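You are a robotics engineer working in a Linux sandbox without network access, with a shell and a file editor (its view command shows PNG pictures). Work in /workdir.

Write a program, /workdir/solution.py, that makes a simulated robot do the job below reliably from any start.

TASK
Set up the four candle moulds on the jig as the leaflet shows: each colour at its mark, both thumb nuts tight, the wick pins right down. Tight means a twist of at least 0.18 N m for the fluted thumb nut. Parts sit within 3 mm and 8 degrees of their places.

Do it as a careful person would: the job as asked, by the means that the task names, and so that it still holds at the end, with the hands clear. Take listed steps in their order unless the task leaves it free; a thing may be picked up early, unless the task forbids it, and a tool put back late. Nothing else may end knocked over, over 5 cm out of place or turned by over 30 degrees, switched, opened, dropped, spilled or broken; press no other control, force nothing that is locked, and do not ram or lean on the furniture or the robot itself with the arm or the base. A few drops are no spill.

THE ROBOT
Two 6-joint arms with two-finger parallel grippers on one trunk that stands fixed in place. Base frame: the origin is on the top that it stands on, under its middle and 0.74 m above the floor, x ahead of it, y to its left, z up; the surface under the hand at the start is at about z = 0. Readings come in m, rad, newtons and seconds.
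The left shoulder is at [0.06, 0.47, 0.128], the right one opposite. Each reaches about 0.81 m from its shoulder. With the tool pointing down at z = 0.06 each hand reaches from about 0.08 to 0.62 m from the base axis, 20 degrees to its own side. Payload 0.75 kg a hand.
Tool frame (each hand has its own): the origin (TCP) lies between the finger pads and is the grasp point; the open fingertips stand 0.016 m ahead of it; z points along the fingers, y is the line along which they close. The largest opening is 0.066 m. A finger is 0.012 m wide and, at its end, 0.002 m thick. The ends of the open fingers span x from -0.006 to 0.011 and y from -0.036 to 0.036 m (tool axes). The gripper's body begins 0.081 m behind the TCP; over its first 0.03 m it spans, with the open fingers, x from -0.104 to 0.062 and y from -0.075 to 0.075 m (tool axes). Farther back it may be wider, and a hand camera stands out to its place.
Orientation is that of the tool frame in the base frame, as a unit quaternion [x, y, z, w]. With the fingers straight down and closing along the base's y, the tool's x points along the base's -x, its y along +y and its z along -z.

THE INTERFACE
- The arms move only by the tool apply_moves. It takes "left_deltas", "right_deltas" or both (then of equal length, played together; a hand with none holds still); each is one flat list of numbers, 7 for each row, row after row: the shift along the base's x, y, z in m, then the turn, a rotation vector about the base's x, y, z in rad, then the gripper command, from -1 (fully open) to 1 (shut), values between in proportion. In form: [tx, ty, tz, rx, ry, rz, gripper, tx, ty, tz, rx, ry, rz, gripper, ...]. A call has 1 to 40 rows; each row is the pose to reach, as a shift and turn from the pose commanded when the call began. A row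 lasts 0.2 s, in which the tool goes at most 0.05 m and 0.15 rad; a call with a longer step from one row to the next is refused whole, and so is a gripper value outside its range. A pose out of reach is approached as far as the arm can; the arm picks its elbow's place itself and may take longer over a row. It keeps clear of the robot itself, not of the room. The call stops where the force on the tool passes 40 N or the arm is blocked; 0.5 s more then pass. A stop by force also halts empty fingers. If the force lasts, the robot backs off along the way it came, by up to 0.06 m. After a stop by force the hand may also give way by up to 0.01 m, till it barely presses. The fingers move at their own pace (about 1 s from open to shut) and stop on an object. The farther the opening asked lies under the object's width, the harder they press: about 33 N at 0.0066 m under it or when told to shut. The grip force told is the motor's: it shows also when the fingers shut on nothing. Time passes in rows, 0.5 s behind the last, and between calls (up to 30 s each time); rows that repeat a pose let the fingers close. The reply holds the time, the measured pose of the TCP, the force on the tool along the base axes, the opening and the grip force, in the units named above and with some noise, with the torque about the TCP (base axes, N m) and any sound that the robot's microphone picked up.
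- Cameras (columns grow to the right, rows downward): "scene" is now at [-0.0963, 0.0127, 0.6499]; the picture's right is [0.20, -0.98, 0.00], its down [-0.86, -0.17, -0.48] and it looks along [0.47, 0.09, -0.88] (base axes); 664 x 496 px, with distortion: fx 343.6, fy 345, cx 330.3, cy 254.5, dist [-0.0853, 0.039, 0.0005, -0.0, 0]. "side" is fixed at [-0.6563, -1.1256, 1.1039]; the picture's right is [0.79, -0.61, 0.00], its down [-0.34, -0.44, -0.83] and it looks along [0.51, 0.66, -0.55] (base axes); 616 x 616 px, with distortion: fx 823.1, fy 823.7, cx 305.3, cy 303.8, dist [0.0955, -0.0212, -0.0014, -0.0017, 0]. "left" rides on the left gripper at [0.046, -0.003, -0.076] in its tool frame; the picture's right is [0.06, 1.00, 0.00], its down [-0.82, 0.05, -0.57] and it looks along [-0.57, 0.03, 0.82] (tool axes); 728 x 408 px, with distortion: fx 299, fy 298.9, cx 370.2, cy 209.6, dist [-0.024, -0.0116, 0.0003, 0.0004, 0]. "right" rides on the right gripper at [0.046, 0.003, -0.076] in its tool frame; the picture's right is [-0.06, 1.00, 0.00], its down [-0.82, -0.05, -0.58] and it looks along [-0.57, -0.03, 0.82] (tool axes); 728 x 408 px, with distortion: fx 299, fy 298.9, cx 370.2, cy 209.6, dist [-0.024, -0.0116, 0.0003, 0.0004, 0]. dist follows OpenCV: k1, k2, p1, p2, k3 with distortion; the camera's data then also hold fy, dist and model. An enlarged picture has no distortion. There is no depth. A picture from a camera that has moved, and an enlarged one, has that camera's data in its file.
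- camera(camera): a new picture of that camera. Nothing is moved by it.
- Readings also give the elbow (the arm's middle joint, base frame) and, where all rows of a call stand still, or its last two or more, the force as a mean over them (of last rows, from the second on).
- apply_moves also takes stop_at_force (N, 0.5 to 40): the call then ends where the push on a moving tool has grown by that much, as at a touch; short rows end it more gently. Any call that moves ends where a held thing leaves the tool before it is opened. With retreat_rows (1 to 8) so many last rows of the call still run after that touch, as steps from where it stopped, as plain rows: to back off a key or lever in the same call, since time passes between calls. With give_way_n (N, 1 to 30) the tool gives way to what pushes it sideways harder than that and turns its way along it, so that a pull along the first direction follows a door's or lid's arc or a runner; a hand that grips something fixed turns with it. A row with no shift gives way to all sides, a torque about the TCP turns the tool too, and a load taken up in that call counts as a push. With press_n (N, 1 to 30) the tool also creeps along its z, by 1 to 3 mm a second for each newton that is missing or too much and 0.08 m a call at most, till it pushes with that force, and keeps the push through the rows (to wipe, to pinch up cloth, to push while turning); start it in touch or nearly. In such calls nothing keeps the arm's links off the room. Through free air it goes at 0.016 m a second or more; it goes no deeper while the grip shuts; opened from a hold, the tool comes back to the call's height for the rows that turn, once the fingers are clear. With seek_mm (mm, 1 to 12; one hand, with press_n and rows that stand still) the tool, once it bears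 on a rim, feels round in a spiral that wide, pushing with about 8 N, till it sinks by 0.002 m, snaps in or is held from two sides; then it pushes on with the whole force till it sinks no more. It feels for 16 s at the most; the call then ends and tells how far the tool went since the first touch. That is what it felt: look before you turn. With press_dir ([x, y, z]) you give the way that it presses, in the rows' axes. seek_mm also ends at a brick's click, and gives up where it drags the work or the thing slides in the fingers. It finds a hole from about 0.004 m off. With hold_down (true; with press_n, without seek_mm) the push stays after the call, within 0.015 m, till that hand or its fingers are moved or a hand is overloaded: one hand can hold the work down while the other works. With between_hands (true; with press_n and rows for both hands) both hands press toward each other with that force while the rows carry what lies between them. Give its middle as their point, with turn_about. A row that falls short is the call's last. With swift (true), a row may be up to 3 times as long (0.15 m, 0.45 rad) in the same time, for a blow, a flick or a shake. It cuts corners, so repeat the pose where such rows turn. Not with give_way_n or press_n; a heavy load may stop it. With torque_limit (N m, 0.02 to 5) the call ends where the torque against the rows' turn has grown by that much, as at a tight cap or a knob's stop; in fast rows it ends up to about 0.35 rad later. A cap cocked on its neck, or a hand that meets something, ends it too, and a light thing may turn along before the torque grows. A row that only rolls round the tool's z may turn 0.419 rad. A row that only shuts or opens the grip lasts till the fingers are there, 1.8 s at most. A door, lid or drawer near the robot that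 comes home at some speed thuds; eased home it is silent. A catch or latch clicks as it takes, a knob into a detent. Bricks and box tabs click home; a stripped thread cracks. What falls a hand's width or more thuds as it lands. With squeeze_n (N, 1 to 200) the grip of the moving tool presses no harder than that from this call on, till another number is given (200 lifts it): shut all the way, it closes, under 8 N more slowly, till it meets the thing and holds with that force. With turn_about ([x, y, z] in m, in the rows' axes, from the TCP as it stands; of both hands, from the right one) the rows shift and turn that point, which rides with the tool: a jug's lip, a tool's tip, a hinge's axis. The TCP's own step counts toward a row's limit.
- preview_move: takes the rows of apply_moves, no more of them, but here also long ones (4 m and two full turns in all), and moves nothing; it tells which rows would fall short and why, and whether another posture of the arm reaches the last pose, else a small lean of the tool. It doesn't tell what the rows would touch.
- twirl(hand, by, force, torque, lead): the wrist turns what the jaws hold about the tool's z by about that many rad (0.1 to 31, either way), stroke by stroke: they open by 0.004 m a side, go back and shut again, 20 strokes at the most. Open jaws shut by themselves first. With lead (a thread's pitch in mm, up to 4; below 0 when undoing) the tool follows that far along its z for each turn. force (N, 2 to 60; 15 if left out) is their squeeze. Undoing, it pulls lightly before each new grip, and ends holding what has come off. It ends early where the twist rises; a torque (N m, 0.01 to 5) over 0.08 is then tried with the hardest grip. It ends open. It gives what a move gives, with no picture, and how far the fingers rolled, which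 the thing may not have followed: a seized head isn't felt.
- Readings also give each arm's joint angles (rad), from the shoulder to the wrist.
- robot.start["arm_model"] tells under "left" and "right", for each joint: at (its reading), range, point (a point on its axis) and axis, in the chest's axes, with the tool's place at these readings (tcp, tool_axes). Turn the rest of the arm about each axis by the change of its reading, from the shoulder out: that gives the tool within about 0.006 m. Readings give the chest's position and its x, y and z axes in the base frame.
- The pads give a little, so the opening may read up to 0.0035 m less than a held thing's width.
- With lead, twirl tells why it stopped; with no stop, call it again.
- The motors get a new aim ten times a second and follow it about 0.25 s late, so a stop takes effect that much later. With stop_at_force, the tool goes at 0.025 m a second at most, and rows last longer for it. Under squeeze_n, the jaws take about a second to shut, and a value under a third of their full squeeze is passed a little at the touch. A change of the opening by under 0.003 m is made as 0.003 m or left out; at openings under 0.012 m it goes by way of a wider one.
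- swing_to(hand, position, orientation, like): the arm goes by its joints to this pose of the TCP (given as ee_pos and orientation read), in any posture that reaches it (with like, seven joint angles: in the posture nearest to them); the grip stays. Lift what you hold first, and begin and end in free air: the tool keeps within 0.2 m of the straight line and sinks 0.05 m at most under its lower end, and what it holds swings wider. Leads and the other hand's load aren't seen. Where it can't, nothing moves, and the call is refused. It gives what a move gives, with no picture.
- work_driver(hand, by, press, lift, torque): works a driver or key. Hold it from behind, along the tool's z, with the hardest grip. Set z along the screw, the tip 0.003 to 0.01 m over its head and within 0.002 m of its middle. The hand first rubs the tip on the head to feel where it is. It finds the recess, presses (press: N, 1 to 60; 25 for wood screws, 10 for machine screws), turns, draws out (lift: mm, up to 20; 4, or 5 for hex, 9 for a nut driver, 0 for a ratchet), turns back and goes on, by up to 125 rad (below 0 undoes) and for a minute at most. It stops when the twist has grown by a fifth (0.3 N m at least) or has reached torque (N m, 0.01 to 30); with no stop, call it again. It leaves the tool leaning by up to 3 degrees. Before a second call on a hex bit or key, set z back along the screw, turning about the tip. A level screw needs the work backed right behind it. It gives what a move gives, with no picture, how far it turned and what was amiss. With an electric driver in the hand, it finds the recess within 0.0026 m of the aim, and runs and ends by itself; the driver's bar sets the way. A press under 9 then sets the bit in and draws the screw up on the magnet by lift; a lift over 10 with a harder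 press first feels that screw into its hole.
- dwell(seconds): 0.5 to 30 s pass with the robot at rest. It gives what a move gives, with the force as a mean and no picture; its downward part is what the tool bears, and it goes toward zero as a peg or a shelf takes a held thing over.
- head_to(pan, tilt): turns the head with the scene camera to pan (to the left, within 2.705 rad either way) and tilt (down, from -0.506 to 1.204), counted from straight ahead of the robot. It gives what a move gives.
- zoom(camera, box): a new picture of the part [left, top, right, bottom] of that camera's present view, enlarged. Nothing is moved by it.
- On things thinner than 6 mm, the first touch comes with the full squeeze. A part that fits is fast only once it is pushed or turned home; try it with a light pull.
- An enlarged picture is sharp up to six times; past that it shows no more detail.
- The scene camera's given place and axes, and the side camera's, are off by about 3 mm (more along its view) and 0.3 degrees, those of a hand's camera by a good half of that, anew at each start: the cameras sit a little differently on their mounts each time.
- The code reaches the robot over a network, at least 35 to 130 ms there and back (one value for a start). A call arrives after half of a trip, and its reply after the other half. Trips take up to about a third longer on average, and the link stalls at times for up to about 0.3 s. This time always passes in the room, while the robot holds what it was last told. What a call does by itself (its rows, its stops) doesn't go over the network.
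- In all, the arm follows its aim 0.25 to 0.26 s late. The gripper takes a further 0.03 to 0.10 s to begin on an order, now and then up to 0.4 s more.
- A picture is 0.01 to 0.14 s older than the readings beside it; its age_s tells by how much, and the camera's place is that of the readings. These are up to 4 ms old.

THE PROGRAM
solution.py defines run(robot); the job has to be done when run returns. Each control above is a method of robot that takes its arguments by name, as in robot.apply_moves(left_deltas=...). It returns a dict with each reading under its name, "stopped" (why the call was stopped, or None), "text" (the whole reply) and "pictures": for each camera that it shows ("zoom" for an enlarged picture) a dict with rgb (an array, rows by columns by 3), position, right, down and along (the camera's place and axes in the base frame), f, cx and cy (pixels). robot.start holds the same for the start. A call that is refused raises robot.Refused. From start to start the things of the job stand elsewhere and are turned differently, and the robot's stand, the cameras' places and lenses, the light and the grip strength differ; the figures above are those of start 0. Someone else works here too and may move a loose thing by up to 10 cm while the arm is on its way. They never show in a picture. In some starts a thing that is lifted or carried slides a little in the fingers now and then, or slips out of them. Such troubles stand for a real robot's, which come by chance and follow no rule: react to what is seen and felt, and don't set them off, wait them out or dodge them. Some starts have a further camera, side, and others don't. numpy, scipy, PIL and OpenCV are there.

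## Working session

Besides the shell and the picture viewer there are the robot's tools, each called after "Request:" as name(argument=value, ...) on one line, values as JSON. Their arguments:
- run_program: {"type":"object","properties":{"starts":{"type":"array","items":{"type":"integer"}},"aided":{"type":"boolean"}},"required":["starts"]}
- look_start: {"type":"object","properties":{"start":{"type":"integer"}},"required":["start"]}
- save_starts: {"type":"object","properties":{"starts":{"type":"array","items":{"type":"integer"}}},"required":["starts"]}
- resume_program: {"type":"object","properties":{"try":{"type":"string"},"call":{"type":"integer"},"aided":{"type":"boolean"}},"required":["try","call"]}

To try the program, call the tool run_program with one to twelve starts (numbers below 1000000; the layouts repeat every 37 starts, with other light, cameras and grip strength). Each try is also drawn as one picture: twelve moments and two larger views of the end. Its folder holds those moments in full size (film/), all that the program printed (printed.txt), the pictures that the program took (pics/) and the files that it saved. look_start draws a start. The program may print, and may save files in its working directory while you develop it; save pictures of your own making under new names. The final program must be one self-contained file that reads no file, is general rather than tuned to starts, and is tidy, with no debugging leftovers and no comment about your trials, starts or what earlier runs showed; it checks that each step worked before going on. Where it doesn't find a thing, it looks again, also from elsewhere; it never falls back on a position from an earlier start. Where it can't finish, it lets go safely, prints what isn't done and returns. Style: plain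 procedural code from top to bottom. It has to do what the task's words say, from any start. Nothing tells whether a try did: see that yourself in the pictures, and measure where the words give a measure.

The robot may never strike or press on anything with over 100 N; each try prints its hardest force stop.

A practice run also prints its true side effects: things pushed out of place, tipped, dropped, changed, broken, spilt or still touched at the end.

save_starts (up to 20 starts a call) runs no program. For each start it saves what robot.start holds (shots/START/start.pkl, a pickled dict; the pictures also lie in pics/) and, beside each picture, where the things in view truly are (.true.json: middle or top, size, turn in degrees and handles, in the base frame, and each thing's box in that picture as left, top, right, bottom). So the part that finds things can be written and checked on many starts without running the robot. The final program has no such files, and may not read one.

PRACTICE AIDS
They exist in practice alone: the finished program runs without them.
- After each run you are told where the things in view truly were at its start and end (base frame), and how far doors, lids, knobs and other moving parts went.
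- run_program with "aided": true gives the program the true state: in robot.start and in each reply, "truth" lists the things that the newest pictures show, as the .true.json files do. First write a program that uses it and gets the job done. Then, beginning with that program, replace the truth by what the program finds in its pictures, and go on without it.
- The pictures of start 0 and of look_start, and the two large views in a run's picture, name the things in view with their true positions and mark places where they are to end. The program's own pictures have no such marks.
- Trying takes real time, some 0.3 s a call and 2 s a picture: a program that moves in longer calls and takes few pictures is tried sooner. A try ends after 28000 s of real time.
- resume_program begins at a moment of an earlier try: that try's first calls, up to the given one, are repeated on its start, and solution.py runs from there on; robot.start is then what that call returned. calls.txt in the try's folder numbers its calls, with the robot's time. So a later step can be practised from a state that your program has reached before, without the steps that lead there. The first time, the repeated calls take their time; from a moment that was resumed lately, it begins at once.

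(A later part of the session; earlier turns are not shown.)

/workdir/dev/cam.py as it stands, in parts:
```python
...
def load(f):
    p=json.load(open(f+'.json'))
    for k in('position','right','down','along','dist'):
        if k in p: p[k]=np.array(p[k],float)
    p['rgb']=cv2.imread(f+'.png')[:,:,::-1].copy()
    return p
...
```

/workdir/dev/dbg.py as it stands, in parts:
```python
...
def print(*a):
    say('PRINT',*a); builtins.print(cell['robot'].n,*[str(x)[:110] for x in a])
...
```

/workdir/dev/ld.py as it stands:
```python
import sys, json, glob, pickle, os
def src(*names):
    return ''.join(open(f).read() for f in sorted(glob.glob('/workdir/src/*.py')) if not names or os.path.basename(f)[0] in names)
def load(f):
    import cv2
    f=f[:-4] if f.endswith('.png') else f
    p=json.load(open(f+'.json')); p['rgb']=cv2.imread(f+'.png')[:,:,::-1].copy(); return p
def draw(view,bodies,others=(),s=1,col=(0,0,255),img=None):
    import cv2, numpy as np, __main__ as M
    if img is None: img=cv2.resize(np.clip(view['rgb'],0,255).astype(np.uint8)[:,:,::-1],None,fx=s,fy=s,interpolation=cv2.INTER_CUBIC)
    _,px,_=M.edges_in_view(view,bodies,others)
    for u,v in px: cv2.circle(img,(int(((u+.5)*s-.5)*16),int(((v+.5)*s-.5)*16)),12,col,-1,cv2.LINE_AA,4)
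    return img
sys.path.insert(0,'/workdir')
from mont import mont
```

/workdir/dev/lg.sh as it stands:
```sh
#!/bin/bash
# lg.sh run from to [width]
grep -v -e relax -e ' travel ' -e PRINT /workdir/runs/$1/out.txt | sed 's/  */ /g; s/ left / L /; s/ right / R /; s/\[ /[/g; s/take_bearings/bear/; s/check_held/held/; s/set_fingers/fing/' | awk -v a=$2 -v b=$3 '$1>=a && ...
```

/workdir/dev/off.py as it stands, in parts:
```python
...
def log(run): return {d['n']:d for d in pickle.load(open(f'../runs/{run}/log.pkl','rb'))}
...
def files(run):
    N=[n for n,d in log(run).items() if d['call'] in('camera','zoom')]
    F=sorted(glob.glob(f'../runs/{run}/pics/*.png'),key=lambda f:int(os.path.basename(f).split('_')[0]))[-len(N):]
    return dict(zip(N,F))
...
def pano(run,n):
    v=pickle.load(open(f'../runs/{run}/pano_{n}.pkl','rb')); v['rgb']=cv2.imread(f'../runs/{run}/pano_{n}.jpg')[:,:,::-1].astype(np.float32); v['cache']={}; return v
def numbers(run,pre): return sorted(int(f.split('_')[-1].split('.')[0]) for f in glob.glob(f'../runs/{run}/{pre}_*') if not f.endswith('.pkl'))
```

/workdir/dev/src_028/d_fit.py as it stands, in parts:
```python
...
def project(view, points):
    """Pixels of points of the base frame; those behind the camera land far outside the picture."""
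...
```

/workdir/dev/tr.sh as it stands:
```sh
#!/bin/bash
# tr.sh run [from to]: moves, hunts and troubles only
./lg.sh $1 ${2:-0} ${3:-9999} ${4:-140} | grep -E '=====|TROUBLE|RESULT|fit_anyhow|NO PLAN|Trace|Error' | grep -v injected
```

```bash
cd /workdir/dev; cat off.py w5.py w3.py; bash tr.sh 028_start153 | cut -c1-150 | tail -80
```

```text
# offline helpers: load a saved state of a run and its pictures
from ld import *
exec(src())
import zlib
np.set_printoptions(precision=2, suppress=True, linewidth=200)
U=np.r_[[1000]*3,[57.3]*3]
@functools.cache
def log(run): return {d['n']:d for d in pickle.load(open(f'../runs/{run}/log.pkl','rb'))}
@functools.cache
def files(run):
    N=[n for n,d in log(run).items() if d['call'] in('camera','zoom')]
    F=sorted(glob.glob(f'../runs/{run}/pics/*.png'),key=lambda f:int(os.path.basename(f).split('_')[0]))[-len(N):]
    return dict(zip(N,F))
def state(run,n):
    c,a,p,q=pickle.loads(zlib.decompress(open(f'../runs/{run}/state_{n}.bin','rb').read())); cell.update(c); arms.update(a); parts[:]=p; places[:]=q
    for x in parts: x['model']=part_model(x['kind'],x['colour']); x.update({k:v for k,v in new_part(x['kind'],x['colour']).items() if k not in x or k=='hue'})
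def at(run,n):
    L=log(run); k=max(k for k in L if k<=n and 'left_ee_pos' in L[k]); take_readings(L[k])
def view_at(run,n,hand):
    at(run,n); v=make_view(load(files(run)[n])); v['pose']=tool_pose(hand)@arms[hand]['eye']; return v
def pano(run,n):
    v=pickle.load(open(f'../runs/{run}/pano_{n}.pkl','rb')); v['rgb']=cv2.imread(f'../runs/{run}/pano_{n}.jpg')[:,:,::-1].astype(np.float32); v['cache']={}; return v
def numbers(run,pre): return sorted(int(f.split('_')[-1].split('.')[0]) for f in glob.glob(f'../runs/{run}/{pre}_*') if not f.endswith('.pkl'))
from off import *
import off
run='025_start117'; state(run,948); at(run,955)
T=tool_pose('right'); print(T[:3,3]*1000, T[:3,:3], arms['right']['q'])
nut=[p for p in loose_parts() if p['kind']=='nut'][0]
P=obstacles(but=nut); m=hand_model(40); local=carry(inverse(T),P)
for i,(pl,_) in enumerate(m['solids']):
    g=(local@pl[:,:3].T-pl[:,3]).max(1); j=g.argmin(); print(i,g[j]*1000,'local',local[j]*1000,'world',P[j]*1000)
print(cell['rack'][:3,3],front_at(np.array([-0.1,-0.07,-0.04])))
v=pano(run,948); u=project(v,np.array([0.49,-0.074,0.04])).astype(int); r=260
im=v['rgb'].clip(0,255).astype(np.uint8).copy()
for p in project(v,cell['big things']): cv2.circle(im,(int(p[0]),int(p[1])),1,(255,0,0),-1)
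im=im[max(u[1]-r,0):u[1]+r,u[0]-r:u[0]+r]; im=cv2.resize(im,(800,800))
h=load(files(run)[954])['rgb']; h=cv2.resize(np.uint8(h),(1427,800))
cv2.imwrite('/tmp/a.png',np.hstack([im,h])[:,:,::-1])
import re,glob,numpy as np
np.set_printoptions(precision=2,suppress=True,linewidth=200)
def arr(s): return np.array([float(x) for x in re.findall(r'-?\d+\.?\d*(?:e-?\d+)?',s)])
R=[]
for f in sorted(glob.glob('../runs/02[1235]_*/out.txt')):
    kind=None; aim=None; last=None; gl=[]; out=[]
    for l in open(f):
        if '=====' in l: kind=l.split('=====')[1].split()[0]; hand=None
        if kind!='nut': continue
        if ' bring_over ' in l and 'head' in l: head=float(re.search(r'head (\S+)',l)[1]); tilt=float(re.search(r'tilt (\S+)',l)[1])
        if ' glide ' in l and 'off' in l: gl.append(arr(re.search(r'off \[(.*?)\]',l)[1])); hand=l.split()[3]
        if ' check_held ' in l and 'change' in l: ch=arr(re.search(r'change \[(.*?)\]',l)[1]); ax=arr(re.search(r'axis \[(.*?)\]',l)[1]); foot=arr(re.search(r'foot \[(.*?)\]',l)[1])
        if ' look_ahead ' in l and 'held off' in l: last=arr(re.search(r'off \[(.*?)\]',l)[1])
        if ' enter ' in l and 'raised' not in l and last[2]<22:
            c,s=np.cos(np.radians(head)),np.sin(np.radians(head)); M=np.array([[c,s],[-s,c]])
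            ok='True' in l
            R.append((f.split('/')[2],hand[0],ok,tilt,*(M@gl[-2][:2]),*(M@last[:2]),last[2],ch[4],foot[0],foot[2]))
for r in R: print(r[0],r[1],'OK ' if r[2] else 'rim','tilt %4.0f aim %5.1f %5.1f  then %5.1f %5.1f z %5.1f pitch %5.1f foot %5.1f %5.1f'%r[3:])
A=np.array([r[2:] for r in R],float); print(A[:,0].mean(),len(A)); print(A[A[:,0]>0].mean(0),A[A[:,0]>0].std(0)); print(A[A[:,0]==0].mean(0),A[A[:,0]==0].std(0))
 14 6 ===== teal seal -> teal seal R 2.40 tilt 16.0 cant 0.0 head 137.2 20.0 at [222.2 -301.1 0. ] to [290.3 35.8 16. ]
 52 91 ===== yellow seal -> yellow seal L 0.57 tilt 8.0 cant 0.0 head -62.0 20.0 at [167.3 233.6 0. ] to [290.2 -40.1 16. ]
 97 165 ===== purple seal -> purple seal R 0.49 tilt 8.0 cant 0.0 head 99.2 20.0 at [153.4 -6.8 0. ] to [290.2 -130.1 16. ]
139 225 ===== pink seal -> table R 5.54 tilt -0.0 cant 0.0 head 90.0 20.0 at [107.6 -273.3 0. ] to [160. 0. 0.]
157 255 ===== pink seal -> pink seal L 0.42 tilt 8.0 cant 0.0 head -90.1 20.0 at [160.0 0.1 0. ] to [290.3 125.8 16. ]
212 315 ===== pink tube -> pink tube L 0.15 tilt -0.0 cant 0.0 head -75.0 56.5 at [129.6 114.1 0. ] to [290.3 125.8 24. ]
254 359 fit_anyhow pink tube 0.38 point [269.2 119.8 26. ] [270.7 134.3 19.8] lean 91.2 low -3.5
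261 382 fit_anyhow pink tube 0.33 point [41.2 93.8 5. ] [73.5 97.4 19.9] lean 86.9 low -4.5
273 420 fit_anyhow pink tube 0.81 point [79.4 113.6 14. ] [69.8 100.0 23.2] lean 90.7 low 0.2
273 420 ===== teal tube -> teal tube L 0.31 tilt -0.0 cant 0.0 head -107.0 50.6 at [470.5 221.1 0. ] to [290.3 35.8 24. ]
299 468 ===== yellow tube -> yellow tube L 1.42 tilt 8.0 cant 0.0 head -77.2 54.6 at [456.2 139.8 0. ] to [290.2 -40.1 24. ]
322 494 ===== purple tube -> purple tube L 6.88 tilt 32.0 cant 0.0 head -18.2 55.6 at [498.7 390.1 0. ] to [290.2 -130.1 24. ]
347 526 ===== pink tube -> pink tube L 12.81 tilt 57.2 cant 0.0 head -165.6 56.5 at [35.9 91.3 22.6] to [290.3 125.8 24. ]
351 536 TROUBLE Trouble('the L arm was stopped: stopped in row 9 (left hand): the force on the tool passed its limit at 43 N (the readings a
366 550 ===== pink tube -> table L 17.88 tilt -34.7 cant 0.2 head 14.2 56.5 at [34.0 91.4 23.5] to [100. 45. 0.]
386 586 ===== pink tube -> pink tube L 0.15 tilt -0.0 cant 0.0 head -89.9 56.5 at [99.4 43.4 0. ] to [290.3 125.8 24. ]
422 620 ===== pink cap -> pink cap L 0.78 tilt -0.0 cant 0.0 head 15.0 59.7 at [368.9 102.5 0. ] to [290.3 125.8 87. ]
446 651 ===== teal cap -> teal cap L 0.89 tilt -0.0 cant 0.0 head 49.5 53.8 at [368.8 185.2 0. ] to [290.3 35.8 87. ]
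470 681 ===== yellow cap -> yellow cap R 0.67 tilt -0.0 cant 0.0 head -16.6 57.8 at [548.3 -438.8 0. ] to [290.2 -40.1 87. ]
495 716 ===== purple cap -> purple cap R 0.77 tilt -0.0 cant 0.0 head -18.9 58.8 at [495.6 -246.6 0. ] to [290.2 -130.1 87. ]
536 758 fit_anyhow purple cap 0.40 point [268.6 117.8 65. ] [287.2 125.2 90.6] lean 161.0 low 77.9
545 787 fit_anyhow purple cap 0.89 point [364.0 -8.1 11. ] [369.1 -19.1 17.7] lean 23.3 low -0.3
545 787 ===== purple cap -> purple cap R 5.15 tilt -3.5 cant 11.5 head -20.6 58.8 at [373.6 -18.6 7.4] to [290.2 -130.1 87. ]
583 839 ===== bar -> R bar right 3.28 tilt 16.0 cant 0.0 head 89.5 32.0 at [460.0 -31.3 0. ] to [290.2 -85.1 101. ]
607 872 ===== bar -> L bar R 7.41 tilt -32.0 cant 0.0 head -83.9 32.0 at [391.0 -12.9 0. ] to [290.3 80.8 101. ]
653 930 fit_anyhow bar 0.89 point [373.2 77.9 20. ] [369.8 53.7 5.1] lean 179.0 low -0.3
653 930 ===== bar -> L bar left 5.94 tilt 8.0 cant 0.0 head -113.5 32.0 at [369.8 53.7 0. ] to [290.3 80.8 101. ]
692 1004 ===== nut -> R nut right 0.16 tilt -0.0 cant 0.0 head 60.3 40.8 at [410.4 -109.1 0. ] to [290.2 -85.1 111. ]
818 1168 ===== nut -> L nut R 4.80 tilt 24.0 cant 0.0 head 47.9 40.8 at [297.4 -223.7 0. ] to [290.3 80.8 111. ]
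979 1377 ===== pin -> teal pin R 18.06 tilt 24.0 cant 0.0 head 29.9 29.6 at [427.8 -374.1 4.5 ] to [290.3 35.8 22. ]
1027 1456 fit_anyhow pin 0.56 point [280. -129.0 104. ] [298.2 -96.1 103.6] lean 105.3 low 81.0
1034 1494 fit_anyhow pin 0.06 point [284.6 -71.1 119. ] [305.9 -64.8 95.7] lean 10.7 low 42.0
1045 1547 fit_anyhow pin 0.65 point [446.2 -314.1 5. ] [447.5 -343.3 12.1] lean 89.9 low 2.9
1045 1547 ===== pin -> teal pin R 18.10 tilt 24.0 cant 0.0 head 29.9 29.6 at [427.8 -334.1 4.5 ] to [290.3 35.8 22. ]
1074 1622 ===== pin -> pink pin L 6.03 tilt 8.0 cant 0.0 head -90.2 29.6 at [290.3 35.8 22. ] to [290.3 125.8 22. ]
1104 1693 ===== pin -> teal pin R 6.89 tilt 24.0 cant 0.0 head 29.9 29.6 at [427.8 -294.1 4.5 ] to [290.3 35.8 22. ]
1134 1757 ===== pin -> yellow pin R 3.61 tilt 8.0 cant 0.0 head 44.9 29.6 at [427.9 -254.1 4.5 ] to [290.2 -40.1 22. ]
1161 1795 ===== pin -> purple pin R 24.27 tilt 40.2 cant -15.0 head -76.9 29.6 at [447.4 -397.5 12.0] to [290.2 -130.1 22. ]
1168 1809 TROUBLE Trouble('the R arm was stopped: stopped in row 6 (right hand): the force on the tool passed its limit at 40 N (the reading
1203 1844 fit_anyhow pin 0.46 point [280.1 -126.7 104. ] [277.3 -85.3 107.8] lean 97.7 low 91.7
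1212 1889 fit_anyhow pin 0.86 point [281.5 -34.5 113. ] [280.6 -48.0 78.9] lean 14.7 low 26.0
1212 1889 ===== pin -> purple pin R 4.98 tilt 1.2 cant -0.5 head 38.0 29.6 at [270.1 -56.8 26.5] to [290.2 -130.1 22. ]
1260 1981 fit_anyhow pin 0.47 point [290.2 -40.1 113. ] [291.2 -85.6 93.7] lean 77.6 low 80.5
1282 2042 fit_anyhow pin 0.05 point [284.7 -71.2 119. ] [305.3 -60.0 84.9 ] lean 12.5 low 31.5
1290 2081 fit_anyhow pin 0.94 point [278.5 -130.2 110. ] [291.6 -122.4 76.7] lean 10.3 low 23.0
1290 2081 ===== pin -> yellow pin R 6.29 tilt 2.2 cant -1.4 head 88.5 29.6 at [293.2 -112.8 23.4] to [290.2 -40.1 22. ]
1344 2190 fit_anyhow pin 0.17 point [290.2 -130.1 113. ] [310.3 -114.9 82.7] lean 59.4 low 53.8
1366 2248 fit_anyhow pin 0.49 point [278.4 -70.1 128. ] [306.3 -71.8 106.7] lean 27.3 low 57.8
1374 2288 fit_anyhow pin 0.47 point [280.0 -129.2 104. ] [278.2 -90.4 89.1] lean 90.7 low 79.2
1401 2386 fit_anyhow pin 0.41 point [295.9 -86.6 131. ] [291.3 -83.3 124.6] lean 2.1 low 70.2
1425 2474 fit_anyhow pin 0.56 point [341.6 -35.4 8. ] [337.8 -93.6 6.1] lean 86.5 low -0.8
1426 2505 look_down_on raised TimeoutError('dev limit')
1426 2505 hunt raised TimeoutError('dev limit')
```

```bash
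cd /workdir/dev; bash lg.sh 028_start153 1161 1203 230; ls ../runs/028_start153 | head -50; python3 - <<'E'
from off import *
run='028_start153'
L=log(run)
for n in (349,350,351,352,1165,1166,1167,1168,1169):
    d=L[n]; print(n,d['call'],d.get('stopped'),{k:np.round(d[k],3).tolist() for k in d if k.endswith(('ee_pos','contact_force','width'))})
print(numbers(run,'state'))
E
```

```text
1161 1795 bear R 0.76 [0.0 -0.0 0.1 0.0 -0.0 -0.0]
1161 1795 measure R pin 0.78/1 arm [0. 0. 0.0 0. 0. 0. ] part [290.6 -40.2 21.9 ] 0.2 0.4
1161 1795 sits True
1161 1795 ===== pin -> purple pin R 24.27 tilt 40.2 cant -15.0 head -76.9 29.6 at [447.4 -397.5 12.0] to [290.2 -130.1 22. ]
1165 1805 measure R pin 0.53/1 arm [0.1 0.3 -0.0 0.0 0.0 0.0] part [448.1 -397.8 12.5] -163.9 89.9
1166 1807 glide R moved [-15.55 -40.3 -35.4] off [0.6 11.0 16.8 2.1 -2.3 0.9] F [14.8, 18.2, 9.4] w 29.3
1167 1807 measure R pin 0.52/1 arm [0.2 0.1 -0.1 0.0 -0.0 0.0] part [445.4 -398.6 12.4] -164.9 89.2
1168 1809 glide raised Trouble('the R arm was stopped: stopped in row 6 (right hand): the force on the tool passed its limit at 40 N (the readings are from after the stop); the commanded pose is now the measured one')
1168 1809 TROUBLE Trouble('the R arm was stopped: stopped in row 6 (right hand): the force on the tool passed its limit at 40 N (the readings are from after the stop); the commanded pose is now the measured one')
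1170 1812 regain_command R True [-0.29 0.4 -0.0 0.1 0.1 -0.0]
1183 1820 survey missing ['pin']
1197 1833 bear R 0.83 [-0.0 -0.0 -0.1 0.0 0.0 0.1]
1197 1833 look_down_on [280.11 -126.7 104. ] ('right', array([280.3, -191.8, 266.7]))
1202 1844 bear R 0.89 [-0.8 0.0 0.5 -0.0 -0.0 0.1]
1202 1844 look_down_on [280.11 -126.7 104. ] ('right', array([278.3, -11.5, 251.6]))
1203 1844 fit_anyhow pin 0.46 point [280.1 -126.7 104. ] [277.3 -85.3 107.8] lean 97.7 low 91.7
1203 1844 examine pin [347.29 -149.1 5. ] None
any_1027.pkl
any_1034.pkl
any_1045.pkl
any_1203.pkl
any_1212.pkl
any_1260.pkl
any_1282.pkl
any_1290.pkl
any_1344.pkl
any_1366.pkl
any_1374.pkl
any_1401.pkl
any_1425.pkl
any_254.pkl
any_261.pkl
any_273.pkl
any_536.pkl
any_545.pkl
any_653.pkl
calls.txt
film
film.png
fits.pkl
log.pkl
out.txt
pano_1009.jpg
pano_1009.pkl
pano_1183.jpg
pano_1183.pkl
pano_1253.jpg
pano_1253.pkl
pano_1337.jpg
pano_1337.pkl
pano_14.jpg
pano_14.pkl
pano_212.jpg
pano_212.pkl
pano_235.jpg
pano_235.pkl
pano_366.jpg
pano_366.pkl
pano_422.jpg
pano_422.pkl
pano_518.jpg
pano_518.pkl
pano_583.jpg
pano_583.pkl
pano_632.jpg
pano_632.pkl
pano_692.jpg
349 apply_moves None {'left_ee_pos': [0.233, 0.146, 0.112], 'left_contact_force': [2.2, -2.6, 4.6], 'left_width': 0.056, 'right_ee_pos': [0.267, -0.471, 0.302], 'right_contact_force': [0.7, -0.1, 0.7], 'right_width': 0.066}
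350 camera None {}
351 apply_moves stopped in row 9 (left hand): the force on the tool passed its limit at 43 N (the readings are from after the stop); the commanded pose is now the measured one {'left_ee_pos': [0.201, 0.132, 0.088], 'left_contact_force': [-7.0, 7.1, -1.7], 'left_width': 0.056, 'right_ee_pos': [0.267, -0.471, 0.302], 'right_contact_force': [0.5, -0.2, 0.5], 'right_width': 0.066}
352 apply_moves None {'left_ee_pos': [0.204, 0.129, 0.196], 'left_contact_force': [0.5, 0.6, -6.8], 'left_width': 0.056, 'right_ee_pos': [0.267, -0.471, 0.302], 'right_contact_force': [0.4, 0.7, -0.1], 'right_width': 0.066}
1165 camera None {}
1166 apply_moves None {'left_ee_pos': [0.268, 0.478, 0.302], 'left_contact_force': [0.9, 0.4, -0.3], 'left_width': 0.03, 'right_ee_pos': [0.456, -0.264, 0.057], 'right_contact_force': [14.8, 18.2, 9.4], 'right_width': 0.029}
1167 camera None {}
1168 apply_moves stopped in row 6 (right hand): the force on the tool passed its limit at 40 N (the readings are from after the stop); the commanded pose is now the measured one {'left_ee_pos': [0.268, 0.478, 0.302], 'left_contact_force': [1.2, -0.1, 0.1], 'left_width': 0.03, 'right_ee_pos': [0.455, -0.265, 0.058], 'right_contact_force': [-3.7, -2.5, -0.3], 'right_width': 0.029}
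1169 apply_moves None {'left_ee_pos': [0.268, 0.478, 0.302], 'left_contact_force': [1.3, -0.2, 0.1], 'left_width': 0.03, 'right_ee_pos': [0.455, -0.261, 0.214], 'right_contact_force': [3.1, 2.2, -4.9], 'right_width': 0.029}
[14, 52, 97, 139, 157, 212, 223, 235, 254, 261, 273, 299, 322, 347, 351, 366, 386, 422, 446, 470, 495, 506, 518, 536, 545, 583, 607, 619, 632, 653, 692, 818, 979, 997, 1009, 1027, 1034, 1045, 1074, 1104, 1134, 1161, 1168, 1183, 1203, 1212, 1253, 1260, 1282, 1290, 1337, 1344, 1366, 1374, 1401, 1425, 1426]
```

```bash
cd /workdir/dev; python3 - <<'E'
from off import *
run='028_start153'
F=files(run)
ims=[np.uint8(load(F[n])['rgb']) for n in (350,1165,1167)]
v=pano(run,1183); u=project(v,np.array([0.44,-0.33,0.02])).astype(int)
im=v['rgb'].clip(0,255).astype(np.uint8)[max(u[1]-204,0):u[1]+204,u[0]-364:u[0]+364]
im=cv2.resize(im,(728,408))
cv2.imwrite('/tmp/a.png',np.vstack([np.hstack(ims[:2]),np.hstack([ims[2],im])])[:,:,::-1])
E
```

```text
(no output)
```

View /tmp/a.png

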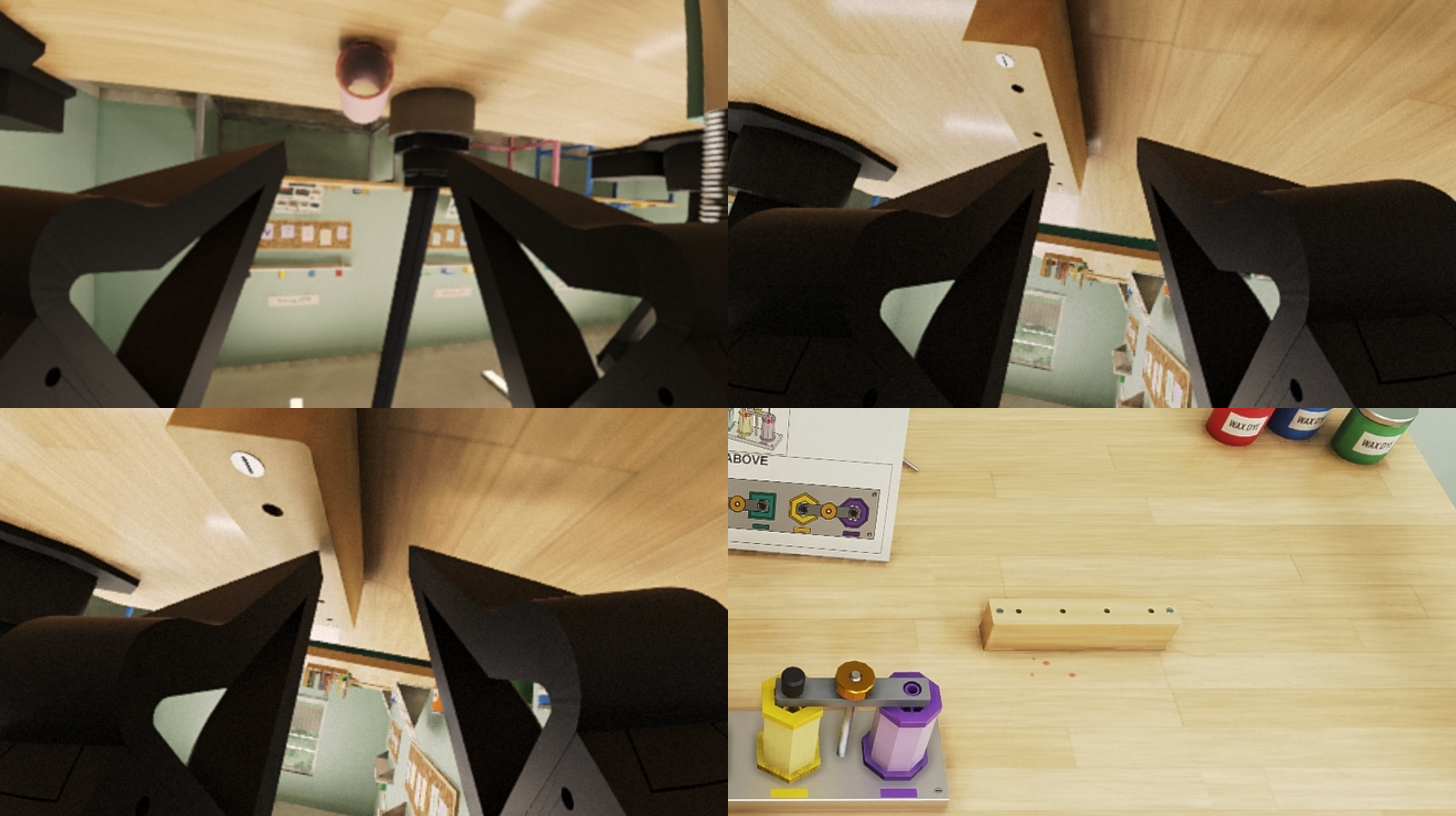

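```bash
cd /workdir/dev; bash tr.sh 028_start159 700 1500 150; grep -h fit_anyhow ../runs/02[1-8]_*/out.txt | grep ' pin ' | awk '{print}' | sed 's/  */ /g' | awk '$5>0.55' | cut -c1-140; sed -i 's/02\[1235\]_/028_/' w3.py; python3 w3.py | tail -50
```

```text
727 1158 fit_anyhow bar 0.84 point [372.7 -9.5 11. ] [385.0 -35.2 10.1] lean 89.0 low -0.5
727 1158 ===== nut -> table R 0.20 tilt -0.0 cant 0.0 head 43.0 40.8 at [457.2 -119.4 0. ] to [115. 0. 0.]
755 1233 TROUBLE Trouble('no hand gets at a bar')
789 1267 fit_anyhow bar 0.44 point [401.7 8.1 14. ] [409.9 -17.7 23.0] lean 97.1 low -2.4
801 1328 fit_anyhow bar 0.04 point [291.7 129.3 29. ] [250.2 130.1 24.5] lean 46.6 low 9.4
813 1384 fit_anyhow bar 0.95 point [428.7 -46.5 11. ] [413.6 -16.5 10.6] lean 88.4 low -0.1
819 1425 TROUBLE Trouble('no hand gets at a bar')
853 1460 fit_anyhow bar 0.89 point [431.3 31.8 14. ] [446.5 0.6 8.8] lean 89.1 low -1.7
862 1511 TROUBLE Trouble('no hand gets at a bar')
896 1546 fit_anyhow bar 0.87 point [442.2 17.1 8. ] [451.1 1.6 3.2] lean 0.5 low -2.3
896 1546 ===== bar -> R bar L 3.33 tilt 24.0 cant 0.0 head -59.1 32.0 at [451.1 1.6 0. ] to [287.2 -33.7 101. ]
947 1629 ===== nut -> L nut left 0.10 tilt -0.0 cant 0.0 head -89.7 40.8 at [114.9 -1.1 -0. ] to [288.3 132.2 111. ]
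993 1685 fit_anyhow nut 0.92 point [116.7 -1.7 5. ] [115.2 -1.8 8.0] lean 1.4 low -0.2
993 1685 ===== nut -> L nut left 0.14 tilt -0.0 cant 0.0 head -61.5 40.8 at [115.2 -1.8 0. ] to [288.3 132.2 111. ]
1172 1930 ===== nut -> R nut right 0.43 tilt -0.0 cant 0.0 head 72.0 40.8 at [314.5 -174.9 0. ] to [287.2 -33.7 111. ]
1366 2171 ===== pin -> yellow pin R 17.30 tilt 16.0 cant 0.0 head 59.7 29.6 at [423.9 -203.6 4.5 ] to [287.5 11.2 22. ]
1393 2237 ===== pin -> pink pin L 7.05 tilt 16.0 cant 0.0 head -90.4 29.6 at [287.5 11.2 22. ] to [288.6 177.2 22. ]
1430 2300 fit_anyhow pin 0.60 point [288.6 177.2 116. ] [280.5 186.1 76.8] lean 15.8 low 24.1
1450 2350 fit_anyhow pin 0.48 point [291.0 178.3 116. ] [303.7 136.6 119.7] lean 104.6 low 97.7
1460 2399 fit_anyhow pin 0.82 point [283.2 -20.6 113. ] [300.9 -70.6 78.0] lean 76.1 low 63.5
1460 2399 ===== pin -> pink pin L 32.53 tilt 28.1 cant -0.2 head -83.0 29.6 at [307.1 -122.9 65.0] to [288.6 177.2 22. ]
1467 2442 TROUBLE Trouble('the pin is not where it was')
1487 2464 fit_anyhow pin 0.48 point [286.9 -78.7 113. ] [277.1 -40.4 107.0] lean 90.8 low 97.0
1113 1608 fit_anyhow pin 0.92 point [ 312.5 -146.18 8. ] [ 318.51 -103.91 7.89] lean 85.36 low 1.70
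1113 1596 fit_anyhow pin 0.79 point [ 356.95 -235.33 11. ] [ 391.41 -248.44 33.85] lean 118.74 low 0.83
1185 1740 fit_anyhow pin 0.85 point [120.18 -69.2 8. ] [149.63 -38.46 6.49] lean 85.12 low 0.30
1032 1418 fit_anyhow pin 0.94 point [ 375.93 -376.85 101. ] [ 375.61 -374.69 59.87] lean 4.35 low 5.53
1038 1350 fit_anyhow pin 0.70 point [468.85 83.03 8. ] [503.46 109.2 6.09] lean 86.74 low -1.00
1019 1419 fit_anyhow pin 0.74 point [ 304.98 -138.59 8. ] [286.76 -97.64 6.63] lean 84.58 low -0.07
1232 1599 fit_anyhow pin 0.75 point [ 313.76 -219.65 8. ] [ 349.6 -245.72 7.37] lean 84.87 low 0.95
1310 1714 fit_anyhow pin 0.75 point [ 320.77 -218.64 11. ] [ 354.1 -248.2 7.8] lean 85.17 low 1.66
1354 1802 fit_anyhow pin 0.89 point [116.68 -79.31 8. ] [147.82 -46.91 6.24] lean 85.21 low 0.13
1308 2175 fit_anyhow pin 0.91 point [244.53 11.16 137. ] [244.31 10.37 75.77] lean 2.29 low 21.36
1119 1599 fit_anyhow pin 0.84 point [147.11 122.82 5. ] [191.01 113.75 6.83] lean 85.21 low 0.72
1002 1390 fit_anyhow pin 0.74 point [ 284.51 -651.73 8. ] [ 326.57 -644.37 7.93] lean 87.03 low 0.65
1084 1448 fit_anyhow pin 0.69 point [ 325.33 -190.36 11. ] [ 357.03 -220.31 7.29] lean 84.90 low 0.89
1027 1456 fit_anyhow pin 0.56 point [ 280. -129.04 104. ] [298.21 -96.18 103.63] lean 105.30 low 81.07
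1045 1547 fit_anyhow pin 0.65 point [ 446.29 -314.19 5. ] [ 447.55 -343.39 12.13] lean 89.95 low 2.96
1212 1889 fit_anyhow pin 0.86 point [281.51 -34.58 113. ] [280.69 -48.01 78.94] lean 14.75 low 26.02
1290 2081 fit_anyhow pin 0.94 point [ 278.55 -130.28 110. ] [ 291.62 -122.46 76.74] lean 10.39 low 23.01
1425 2474 fit_anyhow pin 0.56 point [341.62 -35.42 8. ] [337.82 -93.67 6.11] lean 86.59 low -0.89
1196 1644 fit_anyhow pin 0.70 point [342.59 -84.21 8. ] [298.43 -81.27 6.35] lean 84.03 low -0.86
1127 1537 fit_anyhow pin 0.79 point [ 287.04 -228.31 11. ] [ 329.78 -243.96 7.56] lean 84.78 low 1.05
1241 1725 fit_anyhow pin 0.89 point [145.5 -41.25 8. ] [146.45 2.8 6.57] lean 85.19 low 0.45
1171 1677 fit_anyhow pin 0.94 point [ 369.53 -347.24 104. ] [ 369.96 -342.71 58.66] lean 3.99 low 4.31
1430 2300 fit_anyhow pin 0.60 point [288.67 177.25 116. ] [280.56 186.13 76.84] lean 15.81 low 24.15
1460 2399 fit_anyhow pin 0.82 point [283.24 -20.64 113. ] [300.96 -70.68 78.03] lean 76.14 low 63.53
1060 1462 fit_anyhow pin 0.89 point [430.81 -60.99 11. ] [ 428.93 -105.71 6.57] lean 84.12 low -0.56
1096 1551 fit_anyhow pin 0.85 point [ 457.24 -281.61 11. ] [ 495.81 -302.33 6.21] lean 85.17 low 0.06
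1131 1649 fit_anyhow pin 0.73 point [ 370.53 -265.25 8. ] [ 381. -308.8 6.32] lean 84.93 low -0.05
028_start150 r OK  tilt    8 aim  -0.0   0.0  then  -0.7  -0.2 z  10.5 pitch   0.6 foot   2.4  18.5
028_start150 r OK  tilt   -1 aim  -0.1   0.2  then  -1.0   0.2 z  11.9 pitch   0.4 foot   1.8  17.1
028_start152 r rim tilt   16 aim   0.3  -0.1  then   0.5  -0.5 z  18.2 pitch   2.6 foot   5.1  19.3
028_start152 r OK  tilt   16 aim   0.3  -0.3  then  -0.7   0.3 z  12.1 pitch   0.3 foot   5.4  18.9
028_start152 l OK  tilt   23 aim  -0.2   0.0  then  -0.3  -0.1 z  14.0 pitch   0.0 foot   4.2  18.6
028_start153 r OK  tilt   -1 aim   0.2  -0.3  then  -0.6   0.4 z  11.4 pitch   0.2 foot   1.0  19.1
028_start153 r OK  tilt   24 aim  -0.2  -0.3  then  -0.2   0.1 z   9.4 pitch  -1.0 foot   5.8  20.5
028_start154 l rim tilt   16 aim  -0.2   0.2  then  -1.5   0.1 z  18.1 pitch   1.6 foot   3.3  19.9
028_start154 l OK  tilt   16 aim  -0.4   0.5  then  -1.2  -0.8 z  11.4 pitch   1.1 foot   3.5  19.5
028_start154 l rim tilt    0 aim   2.0  -0.1  then   1.5  -0.3 z  18.0 pitch  16.6 foot   5.3  16.6
028_start154 l OK  tilt   19 aim   0.2   0.2  then  -1.8  -0.6 z  13.0 pitch   0.1 foot   6.0  15.8
028_start155 r OK  tilt    5 aim   0.0  -0.6  then  -1.0   0.4 z   9.3 pitch  -3.6 foot   3.3  18.4
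028_start155 r rim tilt  -24 aim  -0.1   0.1  then  -0.7   0.3 z  18.2 pitch   0.7 foot  -1.8  19.3
028_start155 r OK  tilt  -24 aim   0.5   0.7  then  -0.3   0.2 z  10.1 pitch   0.0 foot  -1.8  19.2
028_start156 r OK  tilt    8 aim  -1.1  -0.1  then  -0.2   0.3 z  10.9 pitch   0.5 foot   3.1  20.1
028_start156 r OK  tilt    5 aim  -0.4  -0.5  then  -0.9   0.2 z  11.9 pitch  -2.5 foot   2.2  17.4
028_start157 r OK  tilt    8 aim   0.4   0.5  then  -0.8  -0.3 z  11.3 pitch   0.2 foot   4.5  20.3
028_start157 r OK  tilt   16 aim   0.4   0.4  then  -0.2  -0.3 z  11.4 pitch   0.1 foot   3.0  19.6
028_start159 l OK  tilt   -1 aim  -0.5  -0.1  then  -1.0  -0.3 z  13.2 pitch   0.6 foot   3.1  18.2
028_start159 r OK  tilt   -1 aim  -0.5   0.2  then  -0.4   0.3 z  11.4 pitch   0.1 foot   1.1  18.1
028_start160 r OK  tilt   -0 aim   0.5   0.3  then  -0.9   0.7 z  11.8 pitch   0.5 foot   1.4  18.0
028_start160 r OK  tilt  -24 aim  -0.1  -0.6  then  -0.2  -0.2 z   9.6 pitch   1.0 foot  -2.4  19.9
028_start163 r OK  tilt   -1 aim  -0.1  -0.3  then  -0.6   0.5 z  12.8 pitch   0.4 foot   0.7  17.3
028_start163 r OK  tilt  -23 aim  -0.3   0.4  then  -1.3  -0.5 z  14.9 pitch   0.1 foot  -2.8  22.8
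028_start166 r OK  tilt   24 aim   0.5  -0.4  then  -0.6   0.2 z  10.2 pitch  -0.5 foot   6.8  20.7
028_start166 r OK  tilt   -2 aim  -0.3  -0.2  then  -0.4  -0.3 z  12.1 pitch   0.3 foot  -0.1  17.1
028_start167 r OK  tilt   -1 aim  -0.0  -0.7  then  -0.7   0.2 z  10.0 pitch   0.2 foot   1.8  19.6
028_start167 r rim tilt  -23 aim  -0.6   0.1  then  -2.5   0.2 z  19.1 pitch   0.3 foot   0.6  19.9
028_start167 r OK  tilt  -23 aim  -1.1   1.8  then  -2.6  -0.0 z  14.9 pitch  -0.1 foot   1.1  19.7
028_start167 r OK  tilt  -23 aim  -1.4   1.4  then  -1.6  -0.0 z  13.1 pitch  -0.7 foot   1.2  19.6
0.8333333333333334 30
[ 1.    1.95 -0.15  0.1  -0.8   0.02 11.69 -0.07  2.25 18.96] [ 0.   14.99  0.49  0.58  0.56  0.36  1.54  1.01  2.44  1.43]
[ 0.   -2.97  0.28  0.03 -0.55 -0.05 18.31  4.36  2.53 19.02] [ 0.   17.53  0.92  0.1   1.41  0.32  0.38  6.2   2.72  1.24]
```

```bash
cd /workdir/dev; bash lg.sh 028_start159 1393 1470 200; ls ../runs/028_start159 | grep -v -e pano -e state -e any; tail -30 ../runs/028_start159/printed.txt | cut -c1-250; python3 - <<'E'
from off import *
run='028_start159'
F=files(run)
N=[n for n in F if 1425<=n<=1430 or 1452<=n<=1460]
print(N,[log(run)[n]['call'] for n in N])
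Z=[n for n in N if log(run)[n]['call']=='zoom']
ims=[cv2.resize(np.uint8(load(F[n])['rgb']),(728,408)) for n in Z[-4:]]
while len(ims)<4: ims.append(ims[0]*0)
cv2.imwrite('/tmp/a.png',np.vstack([np.hstack(ims[:2]),np.hstack(ims[2:])])[:,:,::-1])
E
```

```text
1393 2237 bear R 0.69 [0.1 0.1 -0.0 0.1 0.1 0.0]
1393 2237 measure R pin 0.85/1 arm [-0.0 0. -0. 0. 0. -0. ] part [287.9 11.0 22.1] -0.4 0.2
1393 2237 sits True
1393 2237 ===== pin -> pink pin L 7.05 tilt 16.0 cant 0.0 head -90.4 29.6 at [287.5 11.2 22. ] to [288.6 177.2 22. ]
1398 2265 measure L pin 0.86/1 arm [-0.1 -0.7 1.0 0.0 -0.0 -0.0] part [288.4 12.4 22.6 ] 179.4 0.0
1399 2266 glide L moved [0.65 -6.9 -31.2] off [0.3 0.0 -3.2 -0.0 -0.1 -0.1 ] F [1.0, -1.0, 5.0] w 29.2
1400 2266 measure L pin 0.91/1 arm [0.0 0.0 0.0 0. 0.0 -0. ] part [288.2 12.7 22.5] 179.4 0.0
1401 2268 glide L moved [-1.8 -5.75 -21.0] off [-1.0 0.0 -3.4 -0.0 -0.1 0.3] F [1.2, -0.2, 4.7] w 29.2
1402 2268 glide L moved [-1.14 3.0 10.6 ] off [-2.1 0.3 -2.4 -0.2 0.0 0.3] F [-0.2, -1.5, -6.0] w 29.2
1403 2269 glide L moved [1.97 -4.7 -7.4 ] off [-0.1 -1.6 -0.2 -0.2 -0.2 0.1 ] F [-5.9, 11.8, -2.2] w 29.2
1405 2272 fing L 0.00 w 16.7 N 19.0 moved [0.3 -1.2 -0.5 -0.3 -0.1 0.0]
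1407 2273 follow_shaft 0.86 [-2.7 0.6 0.8 -0.3 -1.6 0.0]
1408 2273 follow_shaft 25.70 [-1.6 0. 0.4 -0. -1. -0.0]
1408 2273 held L 0.80/1 change [-2.4 -0.8 1.0 0.5 -1. -0.2] foot [30.1 -0.8 105.4] axis [-15.3 0.6 -55.2 ]
1410 2279 DROPPED pin [286.79 176.7 274.2] None
1410 2279 bring_over raised Trouble('injected drop of the pin')
1410 2279 TROUBLE Trouble('injected drop of the pin')
1422 2286 survey missing ['pin']
1425 2294 bear L 0.79 [0.4 -0.3 -1.7 -0.0 -0.1 -0.1 ]
1425 2294 look_down_on [288.67 177.2 113. ] ('left', array([207.3, 317.9, 228.3]))
1429 2300 bear L 0.72 [-0.5 0.3 -0.8 0.0 0.2 0.1]
1429 2300 look_down_on [288.67 177.2 116. ] ('left', array([367.7, 316.1, 228.9]))
1430 2300 fit_anyhow pin 0.60 point [288.6 177.2 116. ] [280.5 186.1 76.8] lean 15.8 low 24.1
1430 2300 examine pin [288.67 177.2 5. ] None
1445 2342 bear L 0.83 [-0.4 0.4 1.2 -0.0 -0.2 -0.0]
1445 2342 look_down_on [293.24 179.3 113. ] ('left', array([292.0, 242.8, 270.0]))
1449 2350 bear L 0.67 [0.8 -0.1 -0.7 0.3 0.4 0.5]
1449 2350 look_down_on [291.06 178.3 116. ] ('left', array([385.7, 125.2, 251.0]))
1450 2350 fit_anyhow pin 0.48 point [291.0 178.3 116. ] [303.7 136.6 119.7] lean 104.6 low 97.7
1450 2350 examine pin [371.79 214.2 5. ] None
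1453 2385 bear L 0.87 [-0.9 0.1 0.9 -0.4 -0.3 -0.5]
1453 2385 look_down_on [283.24 -20.6 113. ] ('left', array([283. , 88.6, 251.7]))
1459 2399 bear R 0.82 [0.0 0.7 -0.3 0.1 -0.0 0.0]
1459 2399 look_down_on [283.24 -20.6 113. ] ('right', array([285.3, -129.1, 252.7]))
1460 2399 fit_anyhow pin 0.82 point [283.2 -20.6 113. ] [300.9 -70.6 78.0] lean 76.1 low 63.5
1460 2399 examine pin [359.79 -25.7 5. ] [300.9 -70.6 78.0] lean 76.1 low 63.5
1460 2399 hunt pin False [300.96 -70.6 78.0] lean 76.1 low 63.5
1460 2399 ===== pin -> pink pin L 32.53 tilt 28.1 cant -0.2 head -83.0 29.6 at [307.1 -122.9 65.0] to [288.6 177.2 22. ]
1465 2440 measure L pin 0.70/1 arm [0.5 -0.0 0.1 0.1 0.0 -0.0] part [307.7 -123.0 64.8 ] -171.4 75.7
1466 2442 glide L moved [-1.45 -25.9 -47.8] off [0.2 0.1 -0.2 -0.2 0.1 0.0] F [-5.3, 10.1, 0.2] w 30.3
1467 2442 measure L pin 0.00/1 arm [0.0 -0.0 0.0 0.0 0.0 -0.0] part [307.7 -123.0 64.8 ] -171.4 75.7
1467 2442 TROUBLE Trouble('the pin is not where it was')
calls.txt
film
film.png
fits.pkl
log.pkl
out.txt
pics
printed.txt
solution.py
313 Trouble: injected drop of the yellow tube.
652 Trouble: injected drop of the bar.
755 Trouble: no hand gets at a bar.
819 Trouble: no hand gets at a bar.
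862 Trouble: no hand gets at a bar.
959 Trouble: injected drop of the nut.
1410 Trouble: injected drop of the pin.
1467 Trouble: the pin is not where it was.
1501 TimeoutError('dev limit')
t 2507
[1425, 1426, 1429, 1430, 1453, 1454, 1459, 1460] ['camera', 'zoom', 'camera', 'zoom', 'camera', 'zoom', 'camera', 'zoom']
```

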